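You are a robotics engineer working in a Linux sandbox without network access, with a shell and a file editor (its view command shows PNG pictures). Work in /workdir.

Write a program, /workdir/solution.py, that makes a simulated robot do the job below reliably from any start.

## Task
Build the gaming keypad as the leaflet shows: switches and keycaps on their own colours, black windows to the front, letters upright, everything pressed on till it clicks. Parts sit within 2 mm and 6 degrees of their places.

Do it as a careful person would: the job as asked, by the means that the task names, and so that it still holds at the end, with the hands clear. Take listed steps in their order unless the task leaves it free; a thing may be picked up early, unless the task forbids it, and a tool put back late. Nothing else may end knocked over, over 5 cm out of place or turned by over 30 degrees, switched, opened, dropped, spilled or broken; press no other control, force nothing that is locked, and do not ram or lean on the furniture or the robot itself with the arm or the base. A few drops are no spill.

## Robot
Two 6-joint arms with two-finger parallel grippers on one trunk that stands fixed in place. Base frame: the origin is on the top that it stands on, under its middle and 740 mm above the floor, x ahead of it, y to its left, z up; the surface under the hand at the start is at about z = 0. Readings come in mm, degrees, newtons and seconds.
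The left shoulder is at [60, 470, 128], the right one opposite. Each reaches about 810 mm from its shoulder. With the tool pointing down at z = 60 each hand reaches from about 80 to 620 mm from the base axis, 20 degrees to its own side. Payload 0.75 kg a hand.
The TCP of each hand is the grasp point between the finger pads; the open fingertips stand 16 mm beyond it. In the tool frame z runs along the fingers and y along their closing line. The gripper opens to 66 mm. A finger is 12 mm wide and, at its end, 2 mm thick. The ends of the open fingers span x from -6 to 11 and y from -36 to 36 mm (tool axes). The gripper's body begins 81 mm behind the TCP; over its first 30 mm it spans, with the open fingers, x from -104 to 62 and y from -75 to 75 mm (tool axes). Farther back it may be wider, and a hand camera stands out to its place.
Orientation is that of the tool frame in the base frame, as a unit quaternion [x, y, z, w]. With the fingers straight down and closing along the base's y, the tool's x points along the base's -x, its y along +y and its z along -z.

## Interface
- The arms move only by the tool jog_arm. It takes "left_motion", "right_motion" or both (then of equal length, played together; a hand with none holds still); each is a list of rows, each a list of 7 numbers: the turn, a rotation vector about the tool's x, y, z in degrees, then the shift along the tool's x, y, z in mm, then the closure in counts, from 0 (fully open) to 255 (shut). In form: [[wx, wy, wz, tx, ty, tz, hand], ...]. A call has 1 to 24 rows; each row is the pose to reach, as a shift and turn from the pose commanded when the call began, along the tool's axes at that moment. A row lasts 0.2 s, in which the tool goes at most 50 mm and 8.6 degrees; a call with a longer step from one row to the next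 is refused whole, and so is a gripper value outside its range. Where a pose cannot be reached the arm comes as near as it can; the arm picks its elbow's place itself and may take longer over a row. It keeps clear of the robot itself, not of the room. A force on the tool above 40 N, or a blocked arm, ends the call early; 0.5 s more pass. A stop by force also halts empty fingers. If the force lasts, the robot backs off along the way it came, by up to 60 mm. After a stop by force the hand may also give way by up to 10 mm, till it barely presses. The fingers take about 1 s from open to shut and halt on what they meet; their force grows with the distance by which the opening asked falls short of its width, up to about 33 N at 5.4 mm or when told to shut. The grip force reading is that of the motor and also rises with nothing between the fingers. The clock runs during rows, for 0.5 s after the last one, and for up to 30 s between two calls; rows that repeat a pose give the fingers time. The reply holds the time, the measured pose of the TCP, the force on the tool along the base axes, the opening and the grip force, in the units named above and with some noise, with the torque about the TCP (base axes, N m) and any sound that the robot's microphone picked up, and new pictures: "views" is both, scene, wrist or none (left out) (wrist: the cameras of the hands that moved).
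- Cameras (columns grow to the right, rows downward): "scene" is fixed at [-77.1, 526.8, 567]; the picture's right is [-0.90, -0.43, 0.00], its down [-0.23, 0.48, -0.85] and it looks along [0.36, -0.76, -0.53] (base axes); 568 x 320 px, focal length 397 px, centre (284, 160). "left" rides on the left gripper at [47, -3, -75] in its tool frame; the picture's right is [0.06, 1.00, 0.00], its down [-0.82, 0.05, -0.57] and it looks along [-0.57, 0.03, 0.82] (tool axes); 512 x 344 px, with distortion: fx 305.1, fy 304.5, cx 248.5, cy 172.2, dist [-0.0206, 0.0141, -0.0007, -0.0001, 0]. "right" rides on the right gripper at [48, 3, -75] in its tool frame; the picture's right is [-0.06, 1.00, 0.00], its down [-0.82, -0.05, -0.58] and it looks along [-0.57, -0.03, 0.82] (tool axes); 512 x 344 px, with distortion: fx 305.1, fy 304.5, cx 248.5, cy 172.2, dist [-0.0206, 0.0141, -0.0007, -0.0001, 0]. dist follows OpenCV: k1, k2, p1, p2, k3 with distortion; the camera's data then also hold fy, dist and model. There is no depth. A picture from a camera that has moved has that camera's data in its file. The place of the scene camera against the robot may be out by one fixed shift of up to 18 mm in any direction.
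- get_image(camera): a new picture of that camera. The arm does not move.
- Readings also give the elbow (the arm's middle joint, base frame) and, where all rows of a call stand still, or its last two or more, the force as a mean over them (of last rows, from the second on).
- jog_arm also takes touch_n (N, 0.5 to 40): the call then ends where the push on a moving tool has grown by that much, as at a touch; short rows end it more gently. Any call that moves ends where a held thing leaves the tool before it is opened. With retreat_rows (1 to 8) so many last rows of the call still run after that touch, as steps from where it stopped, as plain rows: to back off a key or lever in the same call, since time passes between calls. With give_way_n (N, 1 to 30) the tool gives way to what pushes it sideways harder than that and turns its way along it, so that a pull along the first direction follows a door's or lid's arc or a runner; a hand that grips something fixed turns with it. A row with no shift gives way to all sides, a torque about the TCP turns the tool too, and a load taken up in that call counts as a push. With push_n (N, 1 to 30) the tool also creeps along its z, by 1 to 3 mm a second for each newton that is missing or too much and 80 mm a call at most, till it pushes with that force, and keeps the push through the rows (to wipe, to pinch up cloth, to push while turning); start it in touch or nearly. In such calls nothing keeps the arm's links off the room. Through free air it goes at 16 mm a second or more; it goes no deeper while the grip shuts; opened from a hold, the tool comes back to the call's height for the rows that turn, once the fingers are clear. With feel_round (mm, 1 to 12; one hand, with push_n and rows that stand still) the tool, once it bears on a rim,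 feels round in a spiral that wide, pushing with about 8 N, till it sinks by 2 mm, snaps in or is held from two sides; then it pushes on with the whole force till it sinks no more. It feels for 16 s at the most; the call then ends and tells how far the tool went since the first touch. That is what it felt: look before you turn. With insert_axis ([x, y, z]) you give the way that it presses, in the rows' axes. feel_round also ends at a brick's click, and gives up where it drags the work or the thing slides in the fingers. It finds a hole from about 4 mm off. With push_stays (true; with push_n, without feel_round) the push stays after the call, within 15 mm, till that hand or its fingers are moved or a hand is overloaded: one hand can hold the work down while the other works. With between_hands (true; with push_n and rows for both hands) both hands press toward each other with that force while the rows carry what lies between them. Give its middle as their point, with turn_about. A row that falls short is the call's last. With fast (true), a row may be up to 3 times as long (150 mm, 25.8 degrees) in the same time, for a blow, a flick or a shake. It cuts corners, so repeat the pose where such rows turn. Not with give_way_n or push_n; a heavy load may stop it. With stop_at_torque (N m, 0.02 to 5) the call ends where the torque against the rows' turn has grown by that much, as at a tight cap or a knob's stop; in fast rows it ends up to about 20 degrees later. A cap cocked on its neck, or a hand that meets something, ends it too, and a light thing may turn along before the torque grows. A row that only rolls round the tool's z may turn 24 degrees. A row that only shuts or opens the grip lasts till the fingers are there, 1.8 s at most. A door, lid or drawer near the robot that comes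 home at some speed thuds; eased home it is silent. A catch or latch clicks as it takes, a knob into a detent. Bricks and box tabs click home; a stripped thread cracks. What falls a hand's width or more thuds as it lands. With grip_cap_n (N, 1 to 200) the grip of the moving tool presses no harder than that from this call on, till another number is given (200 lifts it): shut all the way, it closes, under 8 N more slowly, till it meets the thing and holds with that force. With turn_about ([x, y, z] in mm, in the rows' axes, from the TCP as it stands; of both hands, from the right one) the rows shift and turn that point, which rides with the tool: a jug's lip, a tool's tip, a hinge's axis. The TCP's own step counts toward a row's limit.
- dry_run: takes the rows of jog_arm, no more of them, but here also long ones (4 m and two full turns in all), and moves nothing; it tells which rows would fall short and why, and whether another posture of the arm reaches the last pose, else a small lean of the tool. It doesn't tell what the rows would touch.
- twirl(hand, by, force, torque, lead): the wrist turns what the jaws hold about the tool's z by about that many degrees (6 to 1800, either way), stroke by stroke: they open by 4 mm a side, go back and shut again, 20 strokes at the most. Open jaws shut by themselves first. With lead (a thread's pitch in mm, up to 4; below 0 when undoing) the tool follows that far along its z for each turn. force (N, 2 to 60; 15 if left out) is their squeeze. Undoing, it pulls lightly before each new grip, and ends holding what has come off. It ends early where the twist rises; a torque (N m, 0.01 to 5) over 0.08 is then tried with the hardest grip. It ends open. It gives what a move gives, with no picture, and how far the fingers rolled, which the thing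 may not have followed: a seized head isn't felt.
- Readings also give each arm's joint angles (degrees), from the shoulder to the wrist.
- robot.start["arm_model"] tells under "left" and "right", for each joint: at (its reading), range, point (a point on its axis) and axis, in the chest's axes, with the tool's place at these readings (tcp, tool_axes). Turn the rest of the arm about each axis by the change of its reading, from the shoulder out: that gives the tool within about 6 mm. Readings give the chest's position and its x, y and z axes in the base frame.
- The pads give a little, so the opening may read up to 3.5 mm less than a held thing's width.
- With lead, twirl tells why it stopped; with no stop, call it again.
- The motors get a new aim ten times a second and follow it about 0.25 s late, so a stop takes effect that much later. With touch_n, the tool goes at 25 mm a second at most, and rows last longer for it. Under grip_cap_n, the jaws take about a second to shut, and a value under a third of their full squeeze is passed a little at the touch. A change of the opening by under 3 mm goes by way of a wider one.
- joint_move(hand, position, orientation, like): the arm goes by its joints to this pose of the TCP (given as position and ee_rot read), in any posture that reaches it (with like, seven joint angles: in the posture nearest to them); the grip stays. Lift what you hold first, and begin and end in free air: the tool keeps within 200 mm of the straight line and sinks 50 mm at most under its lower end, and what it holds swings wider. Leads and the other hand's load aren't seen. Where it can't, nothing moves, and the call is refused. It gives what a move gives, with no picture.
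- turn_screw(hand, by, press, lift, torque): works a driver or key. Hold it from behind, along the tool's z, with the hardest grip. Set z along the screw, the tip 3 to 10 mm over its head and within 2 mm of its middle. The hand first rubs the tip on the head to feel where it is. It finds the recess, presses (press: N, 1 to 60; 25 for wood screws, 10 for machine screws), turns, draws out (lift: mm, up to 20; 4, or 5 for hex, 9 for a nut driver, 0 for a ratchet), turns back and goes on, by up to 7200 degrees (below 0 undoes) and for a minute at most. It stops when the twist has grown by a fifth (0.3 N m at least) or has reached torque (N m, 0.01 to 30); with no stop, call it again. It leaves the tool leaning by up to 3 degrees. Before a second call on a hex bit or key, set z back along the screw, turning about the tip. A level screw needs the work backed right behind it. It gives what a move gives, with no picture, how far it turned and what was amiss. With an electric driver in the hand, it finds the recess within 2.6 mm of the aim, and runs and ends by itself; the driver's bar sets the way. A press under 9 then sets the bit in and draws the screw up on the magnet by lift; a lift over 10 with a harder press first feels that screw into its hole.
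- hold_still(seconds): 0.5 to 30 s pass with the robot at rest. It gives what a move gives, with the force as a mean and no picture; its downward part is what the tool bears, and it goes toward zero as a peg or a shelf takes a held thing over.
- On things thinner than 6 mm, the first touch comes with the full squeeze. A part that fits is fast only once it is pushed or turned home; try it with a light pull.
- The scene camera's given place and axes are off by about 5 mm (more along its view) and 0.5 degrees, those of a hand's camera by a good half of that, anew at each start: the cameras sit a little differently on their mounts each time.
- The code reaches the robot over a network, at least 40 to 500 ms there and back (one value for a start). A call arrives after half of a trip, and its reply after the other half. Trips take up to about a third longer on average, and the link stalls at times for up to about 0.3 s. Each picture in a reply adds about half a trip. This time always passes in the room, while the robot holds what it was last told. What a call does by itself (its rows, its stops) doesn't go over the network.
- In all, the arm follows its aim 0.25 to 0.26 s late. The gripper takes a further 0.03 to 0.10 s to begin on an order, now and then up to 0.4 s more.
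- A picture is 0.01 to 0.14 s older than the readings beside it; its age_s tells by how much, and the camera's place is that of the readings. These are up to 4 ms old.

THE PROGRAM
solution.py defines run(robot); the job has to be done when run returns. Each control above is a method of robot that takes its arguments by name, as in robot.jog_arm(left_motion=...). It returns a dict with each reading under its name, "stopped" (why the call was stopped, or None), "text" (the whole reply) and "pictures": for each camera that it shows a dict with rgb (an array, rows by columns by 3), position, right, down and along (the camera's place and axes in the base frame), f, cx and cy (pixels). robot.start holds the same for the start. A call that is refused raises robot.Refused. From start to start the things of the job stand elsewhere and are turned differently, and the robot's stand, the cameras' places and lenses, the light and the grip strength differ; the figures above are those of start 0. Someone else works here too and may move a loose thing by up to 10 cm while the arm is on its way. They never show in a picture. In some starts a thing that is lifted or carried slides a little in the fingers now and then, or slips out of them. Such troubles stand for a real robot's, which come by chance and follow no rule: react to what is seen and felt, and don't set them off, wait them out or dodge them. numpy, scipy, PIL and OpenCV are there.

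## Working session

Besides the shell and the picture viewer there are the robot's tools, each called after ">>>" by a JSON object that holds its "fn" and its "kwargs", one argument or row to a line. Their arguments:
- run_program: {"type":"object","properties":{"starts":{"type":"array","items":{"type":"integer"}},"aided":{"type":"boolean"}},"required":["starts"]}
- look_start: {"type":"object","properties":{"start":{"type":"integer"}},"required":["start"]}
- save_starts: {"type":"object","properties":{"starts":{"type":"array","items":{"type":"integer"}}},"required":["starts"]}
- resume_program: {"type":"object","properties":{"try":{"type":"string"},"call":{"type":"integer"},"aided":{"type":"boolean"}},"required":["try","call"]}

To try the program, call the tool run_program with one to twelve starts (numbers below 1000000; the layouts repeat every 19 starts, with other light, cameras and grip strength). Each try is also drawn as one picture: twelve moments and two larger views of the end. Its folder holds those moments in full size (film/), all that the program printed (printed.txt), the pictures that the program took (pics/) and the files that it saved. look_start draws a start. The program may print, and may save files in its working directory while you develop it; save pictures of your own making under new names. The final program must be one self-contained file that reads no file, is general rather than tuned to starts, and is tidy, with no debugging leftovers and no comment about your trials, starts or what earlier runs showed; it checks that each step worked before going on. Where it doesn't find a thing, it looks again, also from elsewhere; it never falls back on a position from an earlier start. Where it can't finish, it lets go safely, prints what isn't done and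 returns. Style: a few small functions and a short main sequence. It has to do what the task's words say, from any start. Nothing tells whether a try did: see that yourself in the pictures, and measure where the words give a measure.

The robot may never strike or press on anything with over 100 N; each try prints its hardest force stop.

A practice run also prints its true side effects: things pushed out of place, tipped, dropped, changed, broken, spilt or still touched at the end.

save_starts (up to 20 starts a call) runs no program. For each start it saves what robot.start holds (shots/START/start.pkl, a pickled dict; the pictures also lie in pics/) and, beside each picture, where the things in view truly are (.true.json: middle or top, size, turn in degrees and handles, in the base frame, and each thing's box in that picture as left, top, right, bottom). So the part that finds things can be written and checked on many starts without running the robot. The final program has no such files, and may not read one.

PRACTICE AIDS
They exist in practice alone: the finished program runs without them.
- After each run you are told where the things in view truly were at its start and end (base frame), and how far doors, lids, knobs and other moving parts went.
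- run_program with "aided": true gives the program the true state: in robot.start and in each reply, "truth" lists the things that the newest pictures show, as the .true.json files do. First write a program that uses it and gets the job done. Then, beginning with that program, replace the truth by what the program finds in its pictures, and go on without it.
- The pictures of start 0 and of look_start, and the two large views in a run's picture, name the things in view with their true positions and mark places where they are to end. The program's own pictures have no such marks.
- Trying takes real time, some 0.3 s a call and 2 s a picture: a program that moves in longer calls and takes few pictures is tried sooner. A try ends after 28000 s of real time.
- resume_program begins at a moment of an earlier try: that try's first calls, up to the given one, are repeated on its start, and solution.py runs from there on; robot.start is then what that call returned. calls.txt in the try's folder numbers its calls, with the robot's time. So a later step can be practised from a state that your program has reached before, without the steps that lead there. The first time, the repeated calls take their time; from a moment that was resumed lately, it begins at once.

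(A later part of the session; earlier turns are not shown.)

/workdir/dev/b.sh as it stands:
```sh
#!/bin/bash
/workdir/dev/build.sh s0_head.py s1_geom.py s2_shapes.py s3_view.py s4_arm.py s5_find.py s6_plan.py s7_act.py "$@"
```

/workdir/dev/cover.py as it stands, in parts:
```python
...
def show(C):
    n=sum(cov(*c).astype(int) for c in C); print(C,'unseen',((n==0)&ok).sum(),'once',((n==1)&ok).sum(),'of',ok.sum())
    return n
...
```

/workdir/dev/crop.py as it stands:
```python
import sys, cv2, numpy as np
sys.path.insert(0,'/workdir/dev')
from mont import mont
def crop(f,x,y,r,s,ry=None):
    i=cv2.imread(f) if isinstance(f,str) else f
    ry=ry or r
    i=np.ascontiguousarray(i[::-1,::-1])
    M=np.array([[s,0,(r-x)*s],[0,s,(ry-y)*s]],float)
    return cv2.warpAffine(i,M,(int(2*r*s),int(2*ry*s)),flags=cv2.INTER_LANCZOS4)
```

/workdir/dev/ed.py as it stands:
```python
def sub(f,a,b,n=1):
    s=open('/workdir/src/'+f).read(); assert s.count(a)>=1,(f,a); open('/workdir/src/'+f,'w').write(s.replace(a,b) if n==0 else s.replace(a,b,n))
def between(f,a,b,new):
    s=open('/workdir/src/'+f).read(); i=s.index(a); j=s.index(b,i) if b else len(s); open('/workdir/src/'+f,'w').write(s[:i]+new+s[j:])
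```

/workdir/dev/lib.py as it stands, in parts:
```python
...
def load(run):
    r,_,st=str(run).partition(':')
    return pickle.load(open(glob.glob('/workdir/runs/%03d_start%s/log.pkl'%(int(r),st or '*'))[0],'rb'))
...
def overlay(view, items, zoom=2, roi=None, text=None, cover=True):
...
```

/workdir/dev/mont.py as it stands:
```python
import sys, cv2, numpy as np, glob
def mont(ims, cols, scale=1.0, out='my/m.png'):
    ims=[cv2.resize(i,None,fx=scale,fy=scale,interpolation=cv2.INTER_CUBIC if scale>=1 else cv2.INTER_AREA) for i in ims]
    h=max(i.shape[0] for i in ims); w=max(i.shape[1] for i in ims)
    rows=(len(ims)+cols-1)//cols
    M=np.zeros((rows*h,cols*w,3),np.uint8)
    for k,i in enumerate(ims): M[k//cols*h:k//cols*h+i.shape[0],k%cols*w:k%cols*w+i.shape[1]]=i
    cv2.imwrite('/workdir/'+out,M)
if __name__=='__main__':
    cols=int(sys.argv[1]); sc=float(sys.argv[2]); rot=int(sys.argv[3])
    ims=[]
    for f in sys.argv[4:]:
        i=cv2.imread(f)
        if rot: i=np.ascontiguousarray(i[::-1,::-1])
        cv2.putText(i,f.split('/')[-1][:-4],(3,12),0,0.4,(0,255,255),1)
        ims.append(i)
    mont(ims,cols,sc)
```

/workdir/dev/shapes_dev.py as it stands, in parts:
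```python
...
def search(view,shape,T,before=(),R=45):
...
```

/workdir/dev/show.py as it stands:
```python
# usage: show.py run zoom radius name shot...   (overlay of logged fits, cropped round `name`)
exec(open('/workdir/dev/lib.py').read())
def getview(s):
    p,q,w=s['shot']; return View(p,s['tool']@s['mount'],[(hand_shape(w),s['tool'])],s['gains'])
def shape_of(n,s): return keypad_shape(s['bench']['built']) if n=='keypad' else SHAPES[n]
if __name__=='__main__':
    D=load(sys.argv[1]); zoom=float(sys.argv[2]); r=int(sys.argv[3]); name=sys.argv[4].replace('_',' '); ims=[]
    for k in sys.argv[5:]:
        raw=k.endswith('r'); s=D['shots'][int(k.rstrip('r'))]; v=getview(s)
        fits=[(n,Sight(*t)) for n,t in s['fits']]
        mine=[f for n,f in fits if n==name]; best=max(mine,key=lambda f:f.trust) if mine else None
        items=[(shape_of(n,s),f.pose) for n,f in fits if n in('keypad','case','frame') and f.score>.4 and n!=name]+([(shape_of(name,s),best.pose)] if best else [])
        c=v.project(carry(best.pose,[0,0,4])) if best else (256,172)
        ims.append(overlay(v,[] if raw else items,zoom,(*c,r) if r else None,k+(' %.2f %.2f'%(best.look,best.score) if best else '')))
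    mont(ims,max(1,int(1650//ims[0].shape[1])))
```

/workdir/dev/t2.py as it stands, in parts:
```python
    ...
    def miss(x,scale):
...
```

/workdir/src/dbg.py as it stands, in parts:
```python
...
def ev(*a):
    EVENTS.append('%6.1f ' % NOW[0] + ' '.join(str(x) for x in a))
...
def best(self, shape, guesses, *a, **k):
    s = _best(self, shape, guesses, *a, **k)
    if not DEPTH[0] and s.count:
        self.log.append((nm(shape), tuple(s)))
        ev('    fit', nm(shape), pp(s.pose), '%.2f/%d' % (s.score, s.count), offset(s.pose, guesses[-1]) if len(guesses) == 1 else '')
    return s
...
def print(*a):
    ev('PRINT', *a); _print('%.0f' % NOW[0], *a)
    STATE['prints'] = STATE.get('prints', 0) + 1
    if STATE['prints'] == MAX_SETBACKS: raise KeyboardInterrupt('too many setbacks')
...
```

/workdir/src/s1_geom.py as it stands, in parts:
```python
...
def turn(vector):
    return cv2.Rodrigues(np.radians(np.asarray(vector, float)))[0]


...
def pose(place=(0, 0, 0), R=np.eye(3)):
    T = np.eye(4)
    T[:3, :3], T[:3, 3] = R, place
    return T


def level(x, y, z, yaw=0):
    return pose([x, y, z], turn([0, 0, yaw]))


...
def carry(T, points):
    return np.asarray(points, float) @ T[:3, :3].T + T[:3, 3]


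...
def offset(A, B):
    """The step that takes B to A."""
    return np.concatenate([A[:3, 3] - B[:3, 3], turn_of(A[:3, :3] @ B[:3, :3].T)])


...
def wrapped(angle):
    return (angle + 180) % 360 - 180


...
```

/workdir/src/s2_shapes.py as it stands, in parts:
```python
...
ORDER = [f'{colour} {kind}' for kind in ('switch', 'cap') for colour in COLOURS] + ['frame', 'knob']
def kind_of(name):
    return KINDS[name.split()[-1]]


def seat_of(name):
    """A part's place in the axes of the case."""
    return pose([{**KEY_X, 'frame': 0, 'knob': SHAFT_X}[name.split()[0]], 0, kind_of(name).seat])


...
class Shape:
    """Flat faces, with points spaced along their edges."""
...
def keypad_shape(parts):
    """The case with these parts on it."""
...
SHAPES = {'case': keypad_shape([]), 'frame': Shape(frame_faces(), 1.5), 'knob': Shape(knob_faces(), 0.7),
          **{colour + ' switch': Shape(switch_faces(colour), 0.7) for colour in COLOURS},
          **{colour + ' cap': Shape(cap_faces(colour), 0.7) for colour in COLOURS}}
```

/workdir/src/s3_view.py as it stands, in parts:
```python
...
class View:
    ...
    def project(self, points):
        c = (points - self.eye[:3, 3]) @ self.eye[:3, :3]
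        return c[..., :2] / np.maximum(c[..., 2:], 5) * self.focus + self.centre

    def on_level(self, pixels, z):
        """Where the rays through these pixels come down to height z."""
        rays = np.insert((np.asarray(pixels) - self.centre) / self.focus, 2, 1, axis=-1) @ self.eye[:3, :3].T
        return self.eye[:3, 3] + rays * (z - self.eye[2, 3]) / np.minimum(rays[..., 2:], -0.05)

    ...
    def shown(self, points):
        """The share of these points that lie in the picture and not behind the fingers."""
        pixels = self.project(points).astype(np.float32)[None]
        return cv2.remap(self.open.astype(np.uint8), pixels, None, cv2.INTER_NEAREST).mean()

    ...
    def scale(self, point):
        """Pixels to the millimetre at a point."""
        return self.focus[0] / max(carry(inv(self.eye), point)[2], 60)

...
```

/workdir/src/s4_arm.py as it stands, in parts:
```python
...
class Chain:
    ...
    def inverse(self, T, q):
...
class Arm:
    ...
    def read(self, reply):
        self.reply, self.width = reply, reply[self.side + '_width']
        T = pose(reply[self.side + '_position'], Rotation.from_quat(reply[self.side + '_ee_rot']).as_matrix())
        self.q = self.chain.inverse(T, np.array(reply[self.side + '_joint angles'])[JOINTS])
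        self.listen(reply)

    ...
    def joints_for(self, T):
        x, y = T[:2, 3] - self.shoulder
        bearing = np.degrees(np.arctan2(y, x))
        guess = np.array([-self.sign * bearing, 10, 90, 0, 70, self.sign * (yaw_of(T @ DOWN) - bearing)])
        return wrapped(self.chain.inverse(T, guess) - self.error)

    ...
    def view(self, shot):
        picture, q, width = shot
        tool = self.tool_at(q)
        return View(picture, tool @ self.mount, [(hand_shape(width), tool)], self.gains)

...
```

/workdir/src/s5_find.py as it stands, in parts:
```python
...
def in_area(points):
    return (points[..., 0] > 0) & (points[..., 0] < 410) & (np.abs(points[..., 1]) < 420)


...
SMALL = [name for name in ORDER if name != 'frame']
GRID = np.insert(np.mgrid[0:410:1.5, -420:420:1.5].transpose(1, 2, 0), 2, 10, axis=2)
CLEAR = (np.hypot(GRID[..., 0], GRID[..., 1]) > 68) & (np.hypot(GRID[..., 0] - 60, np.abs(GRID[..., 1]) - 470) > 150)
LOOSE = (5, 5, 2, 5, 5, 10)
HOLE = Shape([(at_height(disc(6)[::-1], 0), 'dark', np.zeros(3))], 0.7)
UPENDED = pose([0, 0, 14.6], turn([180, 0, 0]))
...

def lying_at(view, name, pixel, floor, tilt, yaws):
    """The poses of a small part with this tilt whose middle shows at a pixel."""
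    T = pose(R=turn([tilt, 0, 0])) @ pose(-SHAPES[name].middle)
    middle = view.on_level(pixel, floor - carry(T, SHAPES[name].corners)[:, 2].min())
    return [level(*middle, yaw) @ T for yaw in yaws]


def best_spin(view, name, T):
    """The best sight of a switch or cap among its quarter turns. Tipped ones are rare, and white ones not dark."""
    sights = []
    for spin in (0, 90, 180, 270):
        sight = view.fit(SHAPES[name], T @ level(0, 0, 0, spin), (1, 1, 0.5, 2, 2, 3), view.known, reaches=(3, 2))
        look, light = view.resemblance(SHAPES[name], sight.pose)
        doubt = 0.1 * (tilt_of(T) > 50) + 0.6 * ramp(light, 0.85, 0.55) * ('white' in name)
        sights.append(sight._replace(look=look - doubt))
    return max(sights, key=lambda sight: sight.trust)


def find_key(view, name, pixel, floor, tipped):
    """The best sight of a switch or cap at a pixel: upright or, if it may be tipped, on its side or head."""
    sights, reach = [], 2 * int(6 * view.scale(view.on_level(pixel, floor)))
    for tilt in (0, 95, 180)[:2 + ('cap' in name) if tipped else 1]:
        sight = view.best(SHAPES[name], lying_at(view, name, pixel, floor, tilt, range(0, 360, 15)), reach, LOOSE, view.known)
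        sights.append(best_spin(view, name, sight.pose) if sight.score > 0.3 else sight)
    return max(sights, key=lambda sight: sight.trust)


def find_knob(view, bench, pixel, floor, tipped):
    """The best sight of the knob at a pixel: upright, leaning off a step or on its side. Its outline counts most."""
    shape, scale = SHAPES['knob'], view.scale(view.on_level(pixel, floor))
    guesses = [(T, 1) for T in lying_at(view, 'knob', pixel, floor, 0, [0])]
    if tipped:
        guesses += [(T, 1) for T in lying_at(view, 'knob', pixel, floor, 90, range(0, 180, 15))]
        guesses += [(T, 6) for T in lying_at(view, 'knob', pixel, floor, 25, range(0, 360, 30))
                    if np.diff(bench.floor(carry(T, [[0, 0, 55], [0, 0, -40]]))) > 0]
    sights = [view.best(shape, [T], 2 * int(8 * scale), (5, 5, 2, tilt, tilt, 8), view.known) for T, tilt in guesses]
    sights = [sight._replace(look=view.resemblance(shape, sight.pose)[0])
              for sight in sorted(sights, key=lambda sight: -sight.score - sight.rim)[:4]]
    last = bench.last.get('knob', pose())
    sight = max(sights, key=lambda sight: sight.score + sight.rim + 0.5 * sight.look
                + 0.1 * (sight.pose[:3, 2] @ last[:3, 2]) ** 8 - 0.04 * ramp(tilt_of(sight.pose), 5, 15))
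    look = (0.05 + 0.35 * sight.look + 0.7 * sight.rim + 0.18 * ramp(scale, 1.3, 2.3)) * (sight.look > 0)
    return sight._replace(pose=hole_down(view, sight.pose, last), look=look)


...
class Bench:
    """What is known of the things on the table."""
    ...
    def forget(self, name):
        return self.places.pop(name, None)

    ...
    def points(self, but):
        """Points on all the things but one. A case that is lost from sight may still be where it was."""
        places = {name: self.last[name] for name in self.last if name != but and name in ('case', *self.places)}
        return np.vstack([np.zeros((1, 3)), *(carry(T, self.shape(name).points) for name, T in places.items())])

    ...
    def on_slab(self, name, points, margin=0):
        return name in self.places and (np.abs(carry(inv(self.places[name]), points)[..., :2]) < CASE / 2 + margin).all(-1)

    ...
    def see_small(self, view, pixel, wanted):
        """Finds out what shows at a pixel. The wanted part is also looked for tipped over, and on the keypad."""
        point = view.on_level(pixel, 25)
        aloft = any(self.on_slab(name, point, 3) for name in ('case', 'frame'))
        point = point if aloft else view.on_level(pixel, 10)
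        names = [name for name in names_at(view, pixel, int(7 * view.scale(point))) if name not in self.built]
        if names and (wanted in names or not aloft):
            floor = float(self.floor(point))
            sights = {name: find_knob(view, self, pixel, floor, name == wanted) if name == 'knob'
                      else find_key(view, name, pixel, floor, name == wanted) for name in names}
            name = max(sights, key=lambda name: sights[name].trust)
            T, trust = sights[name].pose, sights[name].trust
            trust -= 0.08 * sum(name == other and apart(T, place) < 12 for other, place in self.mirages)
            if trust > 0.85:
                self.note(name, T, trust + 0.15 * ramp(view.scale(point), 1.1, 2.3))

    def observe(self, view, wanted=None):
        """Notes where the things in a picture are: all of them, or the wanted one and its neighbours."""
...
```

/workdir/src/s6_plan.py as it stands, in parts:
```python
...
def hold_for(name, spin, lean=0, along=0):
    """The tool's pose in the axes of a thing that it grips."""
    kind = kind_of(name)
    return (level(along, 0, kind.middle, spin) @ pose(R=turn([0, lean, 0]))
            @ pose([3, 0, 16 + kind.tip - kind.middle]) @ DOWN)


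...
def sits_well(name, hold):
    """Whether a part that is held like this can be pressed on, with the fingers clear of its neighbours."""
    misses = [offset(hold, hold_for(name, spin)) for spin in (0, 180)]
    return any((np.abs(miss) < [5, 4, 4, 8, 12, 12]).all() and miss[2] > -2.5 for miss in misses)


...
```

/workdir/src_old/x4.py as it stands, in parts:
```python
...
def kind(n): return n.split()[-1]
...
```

```bash
cd /workdir; n=$(grep -n "PRINT" runs/022_start149/events.txt | head -1 | cut -d: -f1); sed -n "$((n-8)),$((n+24))p" runs/022_start149/events.txt | cut -c1-130;  python3 dev/presses.py 22:138 22:143 22:151 22:148 | grep -E "<|^0" | cut -c1-300
```

```text
 195.3     fit yellow switch [270.6 280.4 11.0 y-89.8 t0.0] 0.63/205 [ 0.1 -0.6  0.   0.   0.   1.2]
 197.2     took [ 0.4 -0.  -0.1 -0.5 -0.3 -1.1]
 201.9 #23 call 97 left [122.8 32.0 63.4 y-92.9 t0.7] w 14.4
 201.9     fit yellow switch [123.4 35.5 45.0 y-91.8 t1.3] 0.58/208 [ 0.   0.1  0.   0.  -0.   0. ]
 201.9     held [ 0.5 -0.1 -0.1 -0.5 -0.3 -1.1]
 201.9     fit keypad [118.9 3.8 16.8 y-91.6 t0.4] 0.78/503 [ 0.4  0.4  0.8 -0.2 -0.4  0.1]
 201.9     rel [-0.7  3.8 28.2  0.8  0.4 -0.1]
 204.6 ! left stopped in row 9 (left hand): the held thing left the tool; the commanded pose is now the measured one None
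 204.6 PRINT yellow switch: stopped in row 9 (left hand): the held thing left the tool; the commanded pose is now the measured one
 211.2 #24 call 102 left [181.1 37.2 153.8 y-179.9 t1.0] w 66.1
 211.2     fit keypad [120.1 4.3 15.9 y-91.3 t1.2] 0.78/998 
 211.2     find_knob knob [140.0 -141.9 4.9 y2.1 t3.5] trust 1.31 score 0.87
 219.1 #25 call 104 left [183.5 37.0 152.1 y-179.9 t0.5] w 66.1
 219.1     fit keypad [119.8 4.0 16.2 y-91.2 t1.2] 0.79/975 
 219.1     find_knob knob [139.5 -142.4 4.9 y2.1 t3.5] trust 1.31 score 0.88
 219.1     find_key yellow cap [202.5 -0.2 7.2 y-105.3 t1.9] trust 1.02 score 0.61
 234.1 #26 call 107 right [123.4 -24.1 149.0 y90.6 t1.1] w 65.9
 234.1     fit keypad [120.4 5.8 15.4 y-91.2 t0.6] 0.80/782 
 234.1     find_key yellow switch [119.4 35.8 24.5 y7.0 t91.6] trust 0.73 score 0.56
 234.1     find_key yellow cap [203.3 1.6 6.3 y-105.2 t1.8] trust 1.08 score 0.71
 234.1     find_key green switch [227.2 219.0 10.3 y-92.4 t3.8] trust 1.20 score 0.77
 234.1     find_key green cap [227.8 221.4 6.7 y-103.3 t26.8] trust 0.75 score 0.60
 234.1     find_key white switch [227.6 261.8 12.4 y-95.6 t9.6] trust 0.97 score 0.62
 234.1     find_key white cap [228.3 265.7 6.9 y82.4 t8.1] trust 0.78 score 0.59
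 234.1     find_key white switch [228.4 263.7 11.0 y-97.6 t8.2] trust 1.00 score 0.60
 234.1     find_key white cap [229.4 269.5 4.7 y83.7 t8.9] trust 0.83 score 0.66
 234.1     find_key red cap [269.3 -26.8 7.1 y-91.5 t1.0] trust 1.32 score 0.95
 234.1     find_key blue switch [274.9 239.7 11.4 y-90.0 t3.0] trust 1.17 score 0.74
 234.1     find_key blue cap [276.2 242.9 5.0 y-98.0 t4.4] trust 0.71 score 0.33
 252.8 #27 call 110 left [131.4 64.9 151.4 y-180.0 t0.6] w 66.1
 252.8     fit keypad [120.3 3.9 16.8 y-91.4 t2.3] 0.80/1054 
 267.0 #28 call 113 left [195.6 4.4 151.2 y89.9 t0.8] w 66.1
 267.0     fit frame [322.3 102.4 14.8 y-91.1 t0.1] 0.61/118 
022_start138
res  h1.2,-0.8 shelf < the held thing left t> l+0.0 h2.7,-0.2 [3x 0.2,0.6 1.5 SNAP 0.7] 164s
whc  r+1.0 h-0.5,2.0 < the held thing left t> h2.9,-25.4 shelf < it has slipped out of> < the held thing left t> r+0.8 h0.3,-0.8 [3x 0.3,-0.0 0.1 SNAP -0.7] 173s
knk  r+0.0 h-0.7,-2.7 shelf r+0.0 h1.4,-0.7 [3x 0.6,0.3 1.2 SNAP 0.0] <PRINT the keypad is bu>
022_start143
res  h0.3,-0.2 shelf l+0.7 h0.6,0.7 < the held thing left t> l+0.8 h2.3,-0.3 [2x -0.1,-0.6 1.2 SNAP 0.2] 148s
knk  < the knob is not where> h15.2,-9.3 shelf < the right arm cannot > < the right arm cannot > < the right arm cannot > r+1.3 h1.2,-1.6 [3x -0.3,0.0 SNAP 0.5] <PRINT the keypad is bu>
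022_start151
whs  l+1.1 h1.6,0.3 < the held thing left t> l+0.7 h0.4,0.4 [2x 0.3,0.2 1.4 SNAP 0.2] 122s
frf  < the held thing left t> h-1.0,-0.2 slid-1.3,-0.3,-1 slid0.9,0.2,0 [3x -0.2,0.1 5.5 4.4 SNAP 0.2] 80s
knk  r+0.5 h-1.1,-0.0 [2x 0.0,0.0 SNAP 0.2] <PRINT the keypad is bu>
022_start148
bls  l+1.3 h1.7,0.7 < the held thing left t> h18.4,-12.1 shelf l+1.9 h1.9,-0.7 [2x -0.3,-0.3 1.9 SNAP 0.8] 140s
knk  r+1.3 h1.3,-0.1 [5x 0.6,-0.3 5.5 5.4 4.2 SNAP] <PRINT the keypad is bu>
```

```bash
cd /workdir; export OMP_NUM_THREADS=1; sed -n '/267.0/,/420.0/p' runs/022_start149/events.txt | grep -E "^ *[0-9.]+ #|yellow switch" | head -24| cut -c1-120; cat > /tmp/t.py <<'EOF'
exec(open('/workdir/dev/show.py').read().split("if __name__")[0])
D=load(sys.argv[1]); P=np.array(eval(sys.argv[2]),float); ims=[]
for k in map(int,sys.argv[3:]):
    s=D['shots'][k]; v=getview(s); c=v.project(P)
    if v.shown(P[None])>0: ims.append(overlay(v,[],5,(*c,40),str(k)))
mont(ims[:12],4)
EOF
cp /tmp/t.py dev/crop.py; python3 dev/crop.py 22:149 "[120,34,22]" $(seq 24 50)
```

```text
 267.0 #28 call 113 left [195.6 4.4 151.2 y89.9 t0.8] w 66.1
 267.0     find_key yellow switch [121.5 35.2 23.8 y-78.2 t97.8] trust 1.01 score 0.72
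 267.0     find_key yellow switch [121.6 34.9 24.3 y-167.2 t97.2] trust 1.01 score 0.71
 267.0 PRINT yellow switch: no hand can reach the yellow switch
 279.1 #29 call 116 left [182.2 35.0 154.2 y-179.8 t0.7] w 66.1
 279.1     find_key yellow switch [122.8 36.1 24.4 y98.6 t97.7] trust 0.75 score 0.80
 279.1     find_key yellow switch [122.6 36.1 24.1 y98.6 t97.7] trust 0.75 score 0.80
 287.1 #30 call 118 left [179.9 34.9 151.3 y179.9 t0.6] w 66.1
 287.1     find_key yellow switch [122.8 36.3 25.2 y94.5 t96.0] trust 0.71 score 0.78
 287.1     find_key yellow switch [122.8 36.4 25.1 y94.9 t96.2] trust 0.71 score 0.77
 301.9 #31 call 121 right [122.7 -24.4 149.7 y90.6 t1.0] w 65.9
 301.9     find_key yellow switch [119.6 36.0 24.5 y7.1 t93.4] trust 0.75 score 0.53
 301.9     find_key yellow switch [119.6 35.8 24.5 y8.3 t92.3] trust 0.75 score 0.53
 319.3 #32 call 124 left [131.7 64.0 150.8 y179.8 t0.6] w 66.1
 319.3     find_key yellow switch [121.9 35.9 24.1 y-73.1 t95.1] trust 1.10 score 0.80
 319.3 PRINT yellow switch: no hand can reach the yellow switch
 326.3 #33 call 126 left [179.2 35.4 149.8 y179.8 t0.4] w 66.1
 326.3     find_key yellow switch [123.5 36.3 25.3 y95.4 t96.9] trust 0.71 score 0.76
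 326.3     find_key yellow switch [123.4 36.3 25.2 y95.1 t97.0] trust 0.71 score 0.78
 333.1 #34 call 128 left [179.8 34.5 150.9 y179.8 t0.1] w 66.1
 348.3 #35 call 131 right [125.2 -24.1 149.6 y90.2 t0.7] w 65.9
 348.3     find_key yellow switch [119.8 35.9 25.0 y7.5 t92.1] trust 0.74 score 0.54
 348.3     find_key yellow switch [119.7 36.7 23.8 y7.3 t93.3] trust 0.75 score 0.57
 366.1 #36 call 134 left [130.4 65.1 149.5 y179.9 t0.5] w 66.1
```

View /workdir/my/m.png

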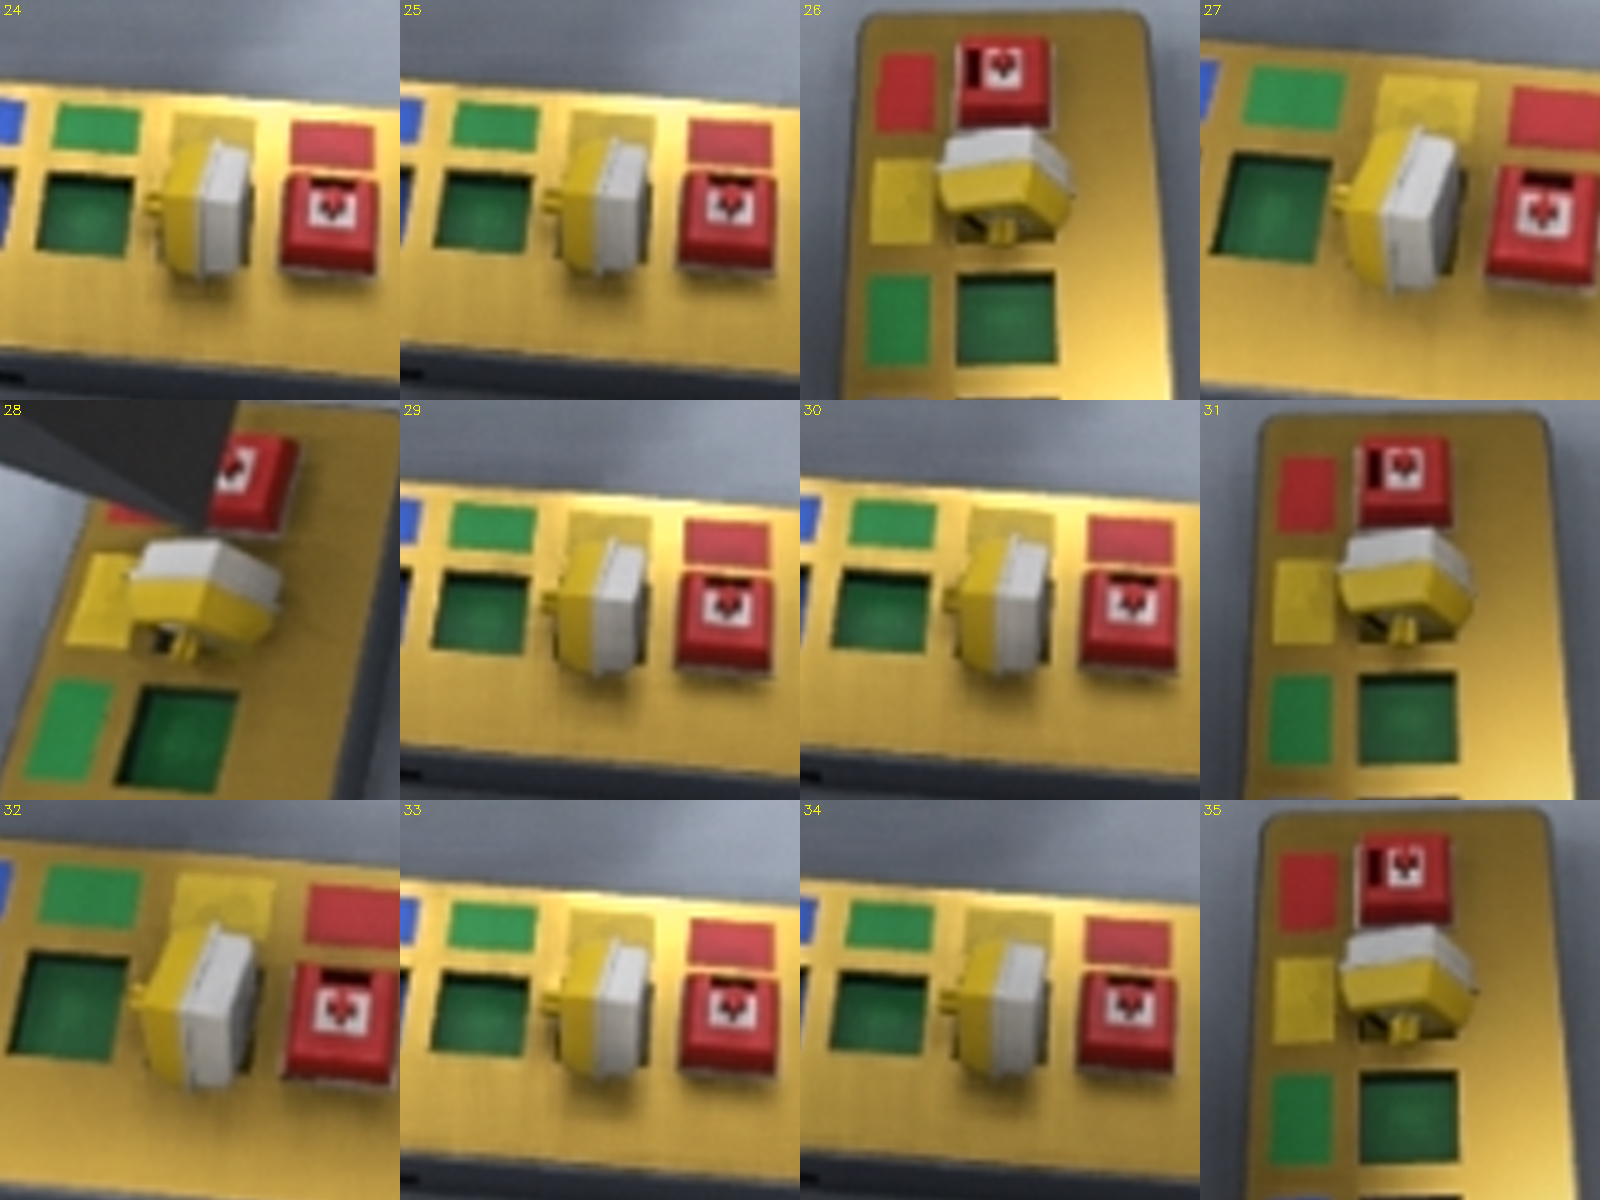

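```bash
cd /workdir; n=$(grep -n "===== knob" runs/022_start143/events.txt | cut -d: -f1); sed -n "$((n)),\$p" runs/022_start143/events.txt | grep -v "fit keypad" | head -42| cut -c1-150; n=$(grep -n "PRINT white cap" runs/022_start138/events.txt | head -1| cut -d: -f1);  sed -n "$((n-2)),$((n+36))p" runs/022_start138/events.txt | grep -vE "fit keypad|find_knob|fit frame" | cut -c1-130; sed -i 's/(125,134,136,137,138,139,140,141,142,145)/(146,147,148,150,151,138,143)/; s/21:%d/22:%d/' /tmp/t.py
```

```text
 929.0 ===== knob
 929.0 grasp knob right [369.7 -65.4 19.9 y-7.9 t44.1] cost 198 open 38
 937.9 #102 call 450 right [347.1 -71.2 44.7 y-8.3 t44.2] w 65.9
 937.9     find_knob knob [393.3 -100.7 21.6 y-0.9 t90.4] trust 0.80 score 0.56
 937.9 PRINT knob: the knob is not where it was seen
 944.4 #103 call 454 right [322.5 -64.8 151.0 y0.3 t0.3] w 65.9
 944.4     find_knob knob [406.4 -98.7 12.3 y91.7 t89.7] trust 1.21 score 0.89
 944.4 grasp knob right [417.8 -98.5 24.6 y1.3 t5.0] cost 1075 open 38
 949.8 #104 call 456 right [421.1 -95.1 59.7 y1.5 t4.7] w 65.9
 949.8     find_knob knob [404.9 -97.3 12.7 y91.7 t86.9] trust 1.19 score 0.77
 949.8     find_knob knob [404.9 -97.4 12.6 y91.7 t86.9] trust 1.21 score 0.77
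 949.8 grasp knob right [416.3 -97.0 25.2 y1.8 t5.0] cost 1073 open 38
 951.8   grip 37.6 38.2
 958.4   creep [-0.9 -2.   0. ] calls 2
 958.4 #105 call 460 right [417.2 -98.9 25.1 y1.5 t5.1] w 38.2
 958.4     fit knob [404.9 -96.9 11.8 y-176.6 t86.8] 0.57/171 [-0.   0.4 -0.8 -0.1 -0.1  1.7]
 970.5   creep [ 0.5  0.4 -0.4] calls 3
 971.5   bear 0 [-1.5, -1.7, 0.1] 
 972.7   grip 0.0 18.4
 972.7 #106 call 466 right [415.2 -95.7 24.6 y3.5 t5.2] w 18.4
 972.7     fit knob [405.4 -96.4 11.8 y-177.0 t86.8] 0.39/71 [ 0.6 -0.1 -0.1 -0.  -0.  -0.4]
 974.4     took [15.2 -0.2 -9.3  0.2 81.7  0.4]
 974.4 shelf knob [319.9 -104.7 12.3 y-91.6 t39.7]
 983.9   bear 0 [0.4, -0.3, 0.6] [ 45.3 205.9 -12.6]
 984.9   grip 29.4 29.2
 986.4 grasp knob right [321.2 -91.5 30.2 y-91.0 t38.9] cost -2 open 38
 997.4 ! out of reach, approached as far as the arm can: row 14 (row 14: joint 5 at its end (1 is at the shoulder); short by 2.0 mm and 4.0 degrees)
 997.4 PRINT knob: the right arm cannot get there
 997.4 grasp knob right [322.0 -91.4 30.1 y-76.0 t38.9] cost -7 open 38
 999.7 #107 call 477 right [323.0 -72.6 52.4 y-76.3 t39.6] w 65.7
 999.7     find_knob knob [325.8 -102.3 10.2 y-2.6 t1.2] trust 1.39 score 0.87
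 999.7     find_knob knob [316.1 -117.6 11.1 y90.6 t88.9] trust 0.72 score 0.54
 999.7     find_knob knob [325.8 -102.2 10.3 y-1.8 t1.2] trust 1.42 score 0.87
 999.7 grasp knob right [322.9 -103.0 30.1 y-165.0 t0.0] cost -26 open 38
1003.9 ! out of reach, approached as far as the arm can: row 2 (row 2: joint 5 at its end (1 is at the shoulder); short by 7.0 mm and 0.0 degrees)
1003.9 PRINT knob: the right arm cannot get there
1004.8 ! out of reach, approached as far as the arm can: row 2 (row 2: joint 5 at its end (1 is at the shoulder); short by 14.0 mm and 0.0 degrees)
1004.8 PRINT clearing the hand: the right arm cannot get there
1006.0 ! out of reach, approached as far as the arm can: row 2 (row 2: joint 5 at its end (1 is at the shoulder); short by 9.0 mm and 0.0 degrees)
1006.0 grasp knob right [323.2 -103.7 30.1 y-150.0 t0.0] cost -55 open 38
1017.4 #108 call 483 right [321.7 -102.5 59.3 y-149.6 t1.2] w 65.7
1017.4     find_knob knob [323.9 -105.5 6.8 y2.7 t1.7] trust 1.19 score 0.69
 778.7     took [-0.5 -0.   2.  -0.  -0.2 -1.4]
 781.2 ! right stopped in row 8 (right hand): the held thing left the tool; the commanded pose is now the measured one None
 781.2 PRINT white cap: stopped in row 8 (right hand): the held thing left the tool; the commanded pose is now the measured one
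 787.4 #76 call 346 right [89.1 -25.1 154.5 y-0.3 t0.1] w 66.0
 787.4     find_key white cap [193.3 -45.9 12.9 y-168.3 t171.9] trust 0.99 score 0.79
 787.4 grasp white cap right [188.6 -46.1 20.9 y-177.1 t5.0] cost 183 open 36
 798.6 #77 call 349 right [186.4 -45.2 49.5 y-177.0 t4.9] w 66.0
 798.6     find_key white cap [192.8 -44.9 11.8 y98.2 t178.7] trust 1.18 score 0.96
 798.6     find_key white cap [192.8 -44.9 11.6 y-27.1 t177.4] trust 1.15 score 0.90
 798.6 grasp white cap right [188.7 -45.3 19.7 y-176.4 t5.1] cost 170 open 36
 804.3   grip 36.0 36.0
 807.2   creep [-0.5 -0.6  0.6] calls 1
 807.2 #78 call 352 right [188.2 -44.8 19.1 y-176.2 t4.9] w 36.0
 807.2     fit white cap [193.0 -45.0 12.5 y93.3 t178.8] 0.88/141 [ 0.2 -0.   0.7  0.  -0.1 -0.1]
 815.2   creep [-0.6 -0.1 -0.4] calls 2
 815.2     best_spin white cap [193.1 -45.0 12.5 y-1.5 t178.7] trust 1.04 score 0.88
 816.5   bear 0 [0.4, 1.9, -1.2] 
 817.9   grip 0.0 17.2
 817.9 #79 call 357 right [188.2 -45.5 20.6 y-176.4 t5.3] w 17.2
 817.9     fit white cap [193.1 -45.1 12.5 y1.3 t178.7] 0.85/91 [ 0.1  0.   0.   0.   0.  -0.3]
 820.5     took [  2.9  -5.1 -25.4 124.6 123.6  -6.6]
 820.5 shelf white cap [228.4 -50.0 17.9 y89.7 t131.9]
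 825.0 PRINT white cap: it has slipped out of the fingers
 826.1 ! right stopped in row 1 (right hand): the held thing left the tool; the commanded pose is now the measured one None
 826.1 PRINT clearing the hand: stopped in row 1 (right hand): the held thing left the tool; the commanded pose is now the measure
 837.2 #80 call 365 right [173.8 -50.3 148.2 y-0.1 t0.5] w 65.9
 837.2     find_key white cap [201.8 110.8 9.1 y91.3 t109.1] trust 0.70 score 0.57
 837.2     find_key white cap [260.4 -48.5 5.0 y-1.6 t10.8] trust 0.92 score 0.68
 837.2 grasp white cap right [257.4 -48.4 22.4 y178.4 t0.0] cost 9 open 36
 848.8 #81 call 368 right [255.3 -48.9 53.6 y177.8 t0.3] w 65.9
 848.8     find_key white cap [258.2 -47.8 7.8 y-0.9 t0.3] trust 1.20 score 0.85
 848.8     find_key white cap [258.2 -47.8 7.7 y-0.9 t0.3] trust 1.20 score 0.85
```

```bash
cd /workdir; cat > /tmp/t.py <<'EOF'
exec(open('/workdir/dev/lib.py').read())
out=[]
for st in (146,147,148,150,151,138,143):
    D=load('22:%d'%st); L=D['log']
    for z,a,b in zip(L[2:],L[3:],L[4:]):
        s=b['side']
        if z['side']==a['side']==s and a['r'][s+'_width']-b['r'][s+'_width']>5 and b['r'][s+'_gripper_force']>15:
            p=[np.array(x['r'][s+'_position']) for x in (z,a,b)]
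            out.append(((p[1]-p[0])[2],(p[2]-p[1])[2],np.hypot(*(p[1]-p[0])[:2]),np.hypot(*(p[2]-p[1])[:2])))
out=np.array(out); print(len(out)); print(np.percentile(out,[0,5,25,50,75,95,100],axis=0))
EOF
python3 /tmp/t.py; python3 dev/presses.py 22 | grep -oE "^[a-z]{3} .*" | sed -E 's/^(..)(.) .* h(-?[0-9.]+),(-?[0-9.]+)( slid[^ ]*)* \[.*/\2 \4/' | awk 'NF==2{s[$1]=s[$1]" "$2} END{for(k in s) print k, s[k]}'; n=$(grep -n "===== knob" runs/022_start138/events.txt | cut -d: -f1); sed -n "$((n)),\$p" runs/022_start138/events.txt | grep -v "fit keypad" | head -16| cut -c1-130;
```

```text
109
[[ -1.6  -59.6    0.1    0.  ]
 [ -0.76  -0.16   0.14   0.1 ]
 [ -0.3    0.1    0.58   0.28]
 [ -0.1    0.1    1.     0.51]
 [ -0.1    0.2    1.36   0.92]
 [ 13.96   2.02   2.23  24.92]
 [ 53.9   30.3  150.33 291.27]]
k  -0.7 -1.6 0.1 -0.8 -0.1 0.8 -0.0
c  -0.0 3.1 -0.4 0.7 -0.8 -0.2 -0.5 -0.7 -0.1 0.6 -0.5 0.8 0.7 0.9 1.2 -0.0 -0.2 -0.3 0.7 0.9 0.2 0.2 0.7 0.3 0.4 -0.8 -0.8 -0.7 0.1 0.1 -0.8 -0.4 -0.4 0.9 0.3
f  -0.7 0.8 0.1 -1.6 -1.2 -1.4 -0.2
s  -0.2 -0.9 0.5 -0.4 -0.8 -0.3 0.5 0.5 -1.1 0.7 0.0 0.7 0.3 0.8 0.0 0.2 0.3 0.5 0.3 -0.3 -0.2 1.1 0.4 -0.7 1.0 -0.3 0.3 0.9 0.7 0.6 -0.2 0.4 -0.3 0.5 -0.2 0.4
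 967.0 ===== knob
 967.0 grasp knob right [335.4 -41.4 29.4 y120.0 t0.0] cost -4 open 38
 979.5 #94 call 426 right [333.1 -41.1 60.1 y120.3 t0.5] w 66.4
 979.5     find_knob knob [337.3 -44.1 6.0 y-1.1 t1.6] trust 1.12 score 0.66
 979.5     find_knob knob [337.4 -44.1 5.9 y-0.5 t1.6] trust 1.10 score 0.65
 979.5 grasp knob right [335.8 -41.5 25.8 y120.0 t0.0] cost -13 open 38
 985.7   grip 37.6 38.1
 993.4   bear 2 [1.3, 1.3, 5.8] 
 993.4   felt True floor 6.0 calls 5 tips 6.0 [-0.9, -0.2, 5.4]
 993.4 #95 call 433 right [335.2 -39.0 22.1 y120.0 t0.5] w 37.8
 993.4     fit knob [337.1 -43.6 6.0 y-62.2 t0.0] 0.58/203 [-0.3  0.6 -0.  -0.   0.  -2.2]
1006.1   creep [-0.8  0.1  1. ] calls 3
1007.2   bear 0 [0.7, 3.8, -0.3] 
1008.7   grip 0.0 18.5
1008.7 #96 call 439 right [334.4 -40.6 23.1 y117.3 t0.4] w 18.5
1008.7     fit knob [336.0 -43.9 6.0 y-62.2 t0.0] 0.63/119 [-0.1  0.2  0.   0.   0.   0. ]
```

```bash
cd /workdir; cat > /tmp/e.py <<'EOF'
exec(open('/workdir/dev/ed.py').read())
# joint limits
sub('s4_arm.py',"        return wrapped(self.chain.inverse(T, guess) - self.error)","        return wrapped(self.chain.inverse(T, guess) - self.error).clip(*(self.chain.range + [4, -4]).T)")
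sub('s6_plan.py',"    return any((np.abs(miss) < [5, 4, 4, 8, 12, 12]).all() and miss[2] > -2.5 for miss in misses)",
"    return any((np.abs(miss) < [5, 4, 4, 8, 12, 12]).all() and kind.seat + kind.tip + miss[2] > 0.2 for miss in misses)")
sub('s6_plan.py',"    misses = [offset(hold, hold_for(name, spin)) for spin in (0, 180)]","    kind, misses = kind_of(name), [offset(hold, hold_for(name, spin)) for spin in (0, 180)]")
# recognition of parts that lie askew
sub('s5_find.py',"(points[..., 0] < 410)","(points[..., 0] < 450)")
sub('s5_find.py',"np.mgrid[0:410:1.5,","np.mgrid[0:450:1.5,")
between('s5_find.py',"def lying_at(","def best_spin",'''def lying_at(view, name, pixel, floor, tilt, yaws, roll=0):
    """The poses of a small part, rolled about its own z and then tilted, whose middle shows at a pixel."""
    T = pose(R=turn([tilt, 0, 0])) @ level(*-SHAPES[name].middle, roll)
    middle = view.on_level(pixel, floor - carry(T, SHAPES[name].corners)[:, 2].min())
    return [level(*middle, yaw) @ T for yaw in yaws]


''')
between('s5_find.py',"def find_key(","def find_knob",'''def find_key(view, name, pixel, floor, tipped, askew):
    """The best sight of a switch or cap at a pixel: upright, tipped on its side or head, or askew against something."""
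    families = [[(0, 0)]] + tipped * [[(95, 0)], [(180, 0)]] + askew * [ASKEW[:4], ASKEW[4:]]
    sights, reach = [], 2 * int(6 * view.scale(view.on_level(pixel, floor)))
    for family in families:
        guesses = [T for tilt, roll in family for T in lying_at(view, name, pixel, floor, tilt, range(0, 360, 15), roll)]
        sight = view.best(SHAPES[name], guesses, reach, LOOSE, view.known, tries=3 + len(family))
        sights.append(best_spin(view, name, sight.pose) if sight.score > 0.3 else sight)
    return max(sights, key=lambda sight: sight.trust)


''')
sub('s5_find.py',"HOLE = Shape(","ASKEW = [(25, 0), (50, 0), (30, 45), (60, 45), (72, 0), (95, 45), (125, 0), (130, 45), (152, 0)]    # tilt and roll\nHOLE = Shape(")
sub('s5_find.py',"find_key(view, name, pixel, floor, name == wanted) for name in names}","find_key(view, name, pixel, floor, name == wanted, name == wanted and crowded) for name in names}")
sub('s5_find.py',"        point = point if aloft else","        crowded = any(self.on_slab(name, point, 22) for name in ('case', 'frame'))\n        point = point if aloft else")
EOF
python3 /tmp/e.py; cat > dev/reobs.py <<'EOF'
# re-run observe on logged shots: reobs.py RUN:START name shots...
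exec(open('/workdir/dev/show.py').read().split("if __name__")[0])
def pp(T): return '[%.1f %.1f %.1f z(%.2f %.2f %.2f) r%.2f]' % (*T[:3, 3], *T[:3,2], min(abs(T[2,0]),abs(T[2,1])))
def bench_of(s):
    b=s['bench']; B=Bench(b['board'])
    for n in b['built']: B.built.append(n)
    B.keypad=keypad_shape(B.built); B.places=dict(b['places']); B.last=dict(b['last']); B.merits=dict(b['merits']); return B
FOUND=[]
def spy(fn):
    f=globals()[fn]
    def g(view,*a):
        s=f(view,*a); FOUND.append((a[0] if fn=='find_key' else 'knob',s)); return s
    globals()[fn]=g
spy('find_key'); spy('find_knob')
def reobs(s,name):
    v=getview(s); B=bench_of(s); B.forget(name); FOUND.clear(); t=time.process_time(); B.observe(v,name)
    return v,B,sorted([x for n,x in FOUND if n==name],key=lambda x:-x.trust),time.process_time()-t
if __name__=='__main__':
    D=load(sys.argv[1]); name=sys.argv[2].replace('_',' ')
    for k in map(int,sys.argv[3:]):
        v,B,ss,t=reobs(D['shots'][k],name)
        print(k,'%.1fs'%t,name in B.places,len(ss),*['%s %.2f/%.2f'%(pp(x.pose),x.look,x.score) for x in ss[:2]])
EOF
OMP_NUM_THREADS=1 python3 dev/reobs.py 22:149 yellow_switch 24 25 26 27 28 29 31 32 34 35
```

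```text
24 9.3s False 6 [126.1 36.6 30.2 z(-0.12 -0.99 -0.11) r0.50] 0.38/0.81 [125.5 36.2 28.9 z(-0.10 -0.99 -0.05) r0.53] 0.40/0.75
25 10.7s False 6 [125.6 36.4 29.9 z(-0.12 -0.99 -0.12) r0.49] 0.37/0.83 [125.0 35.7 28.7 z(-0.07 -1.00 -0.01) r0.55] 0.38/0.77
26 10.2s True 7 [121.4 35.6 25.2 z(-0.11 -0.99 -0.07) r0.47] 0.62/0.71 [121.4 35.4 25.6 z(-0.11 -0.99 -0.06) r0.47] 0.62/0.70
27 9.8s True 6 [122.7 36.6 26.5 z(-0.11 -0.99 -0.08) r0.48] 0.78/0.80 [122.7 36.6 26.5 z(-0.12 -0.99 -0.08) r0.47] 0.77/0.81
28 5.6s True 3 [121.6 34.9 24.3 z(-0.11 -0.99 -0.13) r0.33] 0.73/0.71 [121.5 35.2 23.8 z(-0.12 -0.98 -0.13) r0.32] 0.72/0.72
29 12.5s False 7 [122.8 36.1 24.4 z(-0.12 -0.98 -0.13) r0.27] 0.43/0.80 [122.6 36.1 24.1 z(-0.12 -0.98 -0.13) r0.27] 0.43/0.80
31 7.3s True 6 [121.6 35.6 25.3 z(-0.13 -0.99 -0.09) r0.49] 0.64/0.71 [121.6 35.6 25.3 z(-0.13 -0.99 -0.08) r0.50] 0.64/0.71
32 10.1s True 7 [122.6 36.2 26.9 z(-0.11 -0.99 -0.08) r0.48] 0.77/0.82 [121.9 35.9 24.1 z(-0.12 -0.99 -0.09) r0.41] 0.78/0.80
34 11.3s False 7 [125.4 35.3 29.1 z(-0.08 -1.00 -0.02) r0.54] 0.40/0.79 [125.9 35.9 30.3 z(-0.12 -0.99 -0.11) r0.50] 0.41/0.76
35 10.7s True 7 [121.8 35.4 26.1 z(-0.12 -0.99 -0.07) r0.47] 0.63/0.69 [121.7 34.7 27.2 z(-0.12 -0.99 -0.07) r0.48] 0.62/0.67
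```

```bash
cd /workdir; cat > dev/fp.py <<'EOF'
exec(open('/workdir/dev/reobs.py').read().split("if __name__")[0])
import re
for run in sys.argv[1:]:
    D=load(run); r,st=run.split(':'); ev=open('/workdir/runs/%03d_start%s/events.txt'%(int(r),st)).read().split('\n'); out=[]
    for i,l in enumerate(ev):
        if ' confirm ' in l and 'knob 0' not in l.split('/')[0]:
            k=int(next(re.search(r'#(\d+)',x).group(1) for x in ev[i::-1] if '#' in x)); s=dict(D['shots'][k]); b=s['bench']=dict(s['bench'])
            b['built']=ORDER[:len(b['built'])+1]; name=ORDER[len(b['built'])]
            if name=='frame': continue
            b['last']=dict(b['last']); b['last'][name]=b['places']['case']@pose([0,0,5])@seat_of(name)
            v,B,ss,t=reobs(s,name); ss=[x for x in ss if B.on_slab('case',x.pose[:3,3],20)]
            out.append('%s#%d %.2f(%.0fs)'%(name[0]+name.split()[-1][0],k,ss[0].trust if ss else 0,t))
    print(run,*out,flush=True)
EOF
export OMP_NUM_THREADS=1; (python3 dev/fp.py 22:146 22:147 22:138 > my/o1.txt 2>&1 & python3 dev/fp.py 22:148 22:150 22:151 > my/o2.txt 2>&1; wait); cat my/o1.txt my/o2.txt
```

```text
Traceback (most recent call last):
  File "/workdir/dev/fp.py", line 1, in <module>
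    exec(open('/workdir/dev/reobs.py').read().split("if __name__")[0])
    ~~~~^^^^^^^^^^^^^^^^^^^^^^^^^^^^^^^^^^^^^^^^^^^^^^^^^^^^^^^^^^^^^^
  File "<string>", line 2
    exec(open('/workdir/dev/show.py').read().split("
                                                   ^
SyntaxError: unterminated string literal (detected at line 2)
Traceback (most recent call last):
  File "/workdir/dev/fp.py", line 1, in <module>
    exec(open('/workdir/dev/reobs.py').read().split("if __name__")[0])
    ~~~~^^^^^^^^^^^^^^^^^^^^^^^^^^^^^^^^^^^^^^^^^^^^^^^^^^^^^^^^^^^^^^
  File "<string>", line 2
    exec(open('/workdir/dev/show.py').read().split("
                                                   ^
SyntaxError: unterminated string literal (detected at line 2)
```

```bash
cd /workdir; sed -i "1s/.*/exec(open('\/workdir\/dev\/reobs.py').read().rsplit('if __name__',1)[0])/" dev/fp.py; export OMP_NUM_THREADS=1; (python3 dev/fp.py 22:146 22:147 22:138 > my/o1.txt 2>&1 & python3 dev/fp.py 22:148 22:150 22:151 > my/o2.txt 2>&1; wait); cat my/o1.txt my/o2.txt
```

```text
22:146 ys#17 0.60(13s) gs#24 0.11(2s) bs#32 0.12(3s) ws#38 0.42(3s) rc#44 0.00(1s) yc#51 0.66(9s) gc#57 0.11(3s) bc#63 0.12(5s) wc#72 -1.60(4s) kk#86 0.11(1s)
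22:147 ys#16 0.65(16s) gs#22 0.11(4s) bs#29 0.11(4s) ws#35 0.48(8s) rc#42 0.00(1s) yc#49 0.16(9s) gc#56 0.11(7s) bc#63 0.11(4s) wc#70 0.09(5s) kk#84 0.59(2s)
22:138 ys#18 0.57(15s) gs#25 0.09(4s) bs#33 0.11(3s) ws#39 0.00(2s) rc#45 0.00(1s) yc#53 0.50(9s) gc#59 0.08(2s) bc#66 0.12(3s) wc#72 -1.41(3s) kk#93 0.00(2s)
22:148 ys#16 0.51(14s) gs#22 0.11(3s) bs#29 0.25(3s) ws#43 0.39(7s) rc#50 0.00(1s) yc#56 0.10(7s) gc#62 0.11(5s) bc#69 0.12(5s) wc#76 0.31(7s) kk#88 0.11(2s)
22:150 ys#17 0.69(9s) gs#24 0.20(3s) bs#30 0.24(3s) ws#36 0.00(2s) rc#42 0.00(1s) yc#48 0.25(9s) gc#54 0.12(2s) bc#60 0.12(4s) wc#68 -2.30(3s) kk#82 0.47(2s)
22:151 ys#17 0.61(13s) gs#24 0.09(3s) bs#31 0.11(3s) ws#37 0.00(2s) rc#49 0.00(1s) yc#55 0.51(13s) gc#61 0.05(2s) bc#69 0.11(5s) wc#75 -1.50(4s) kk#92 0.55(1s)
```

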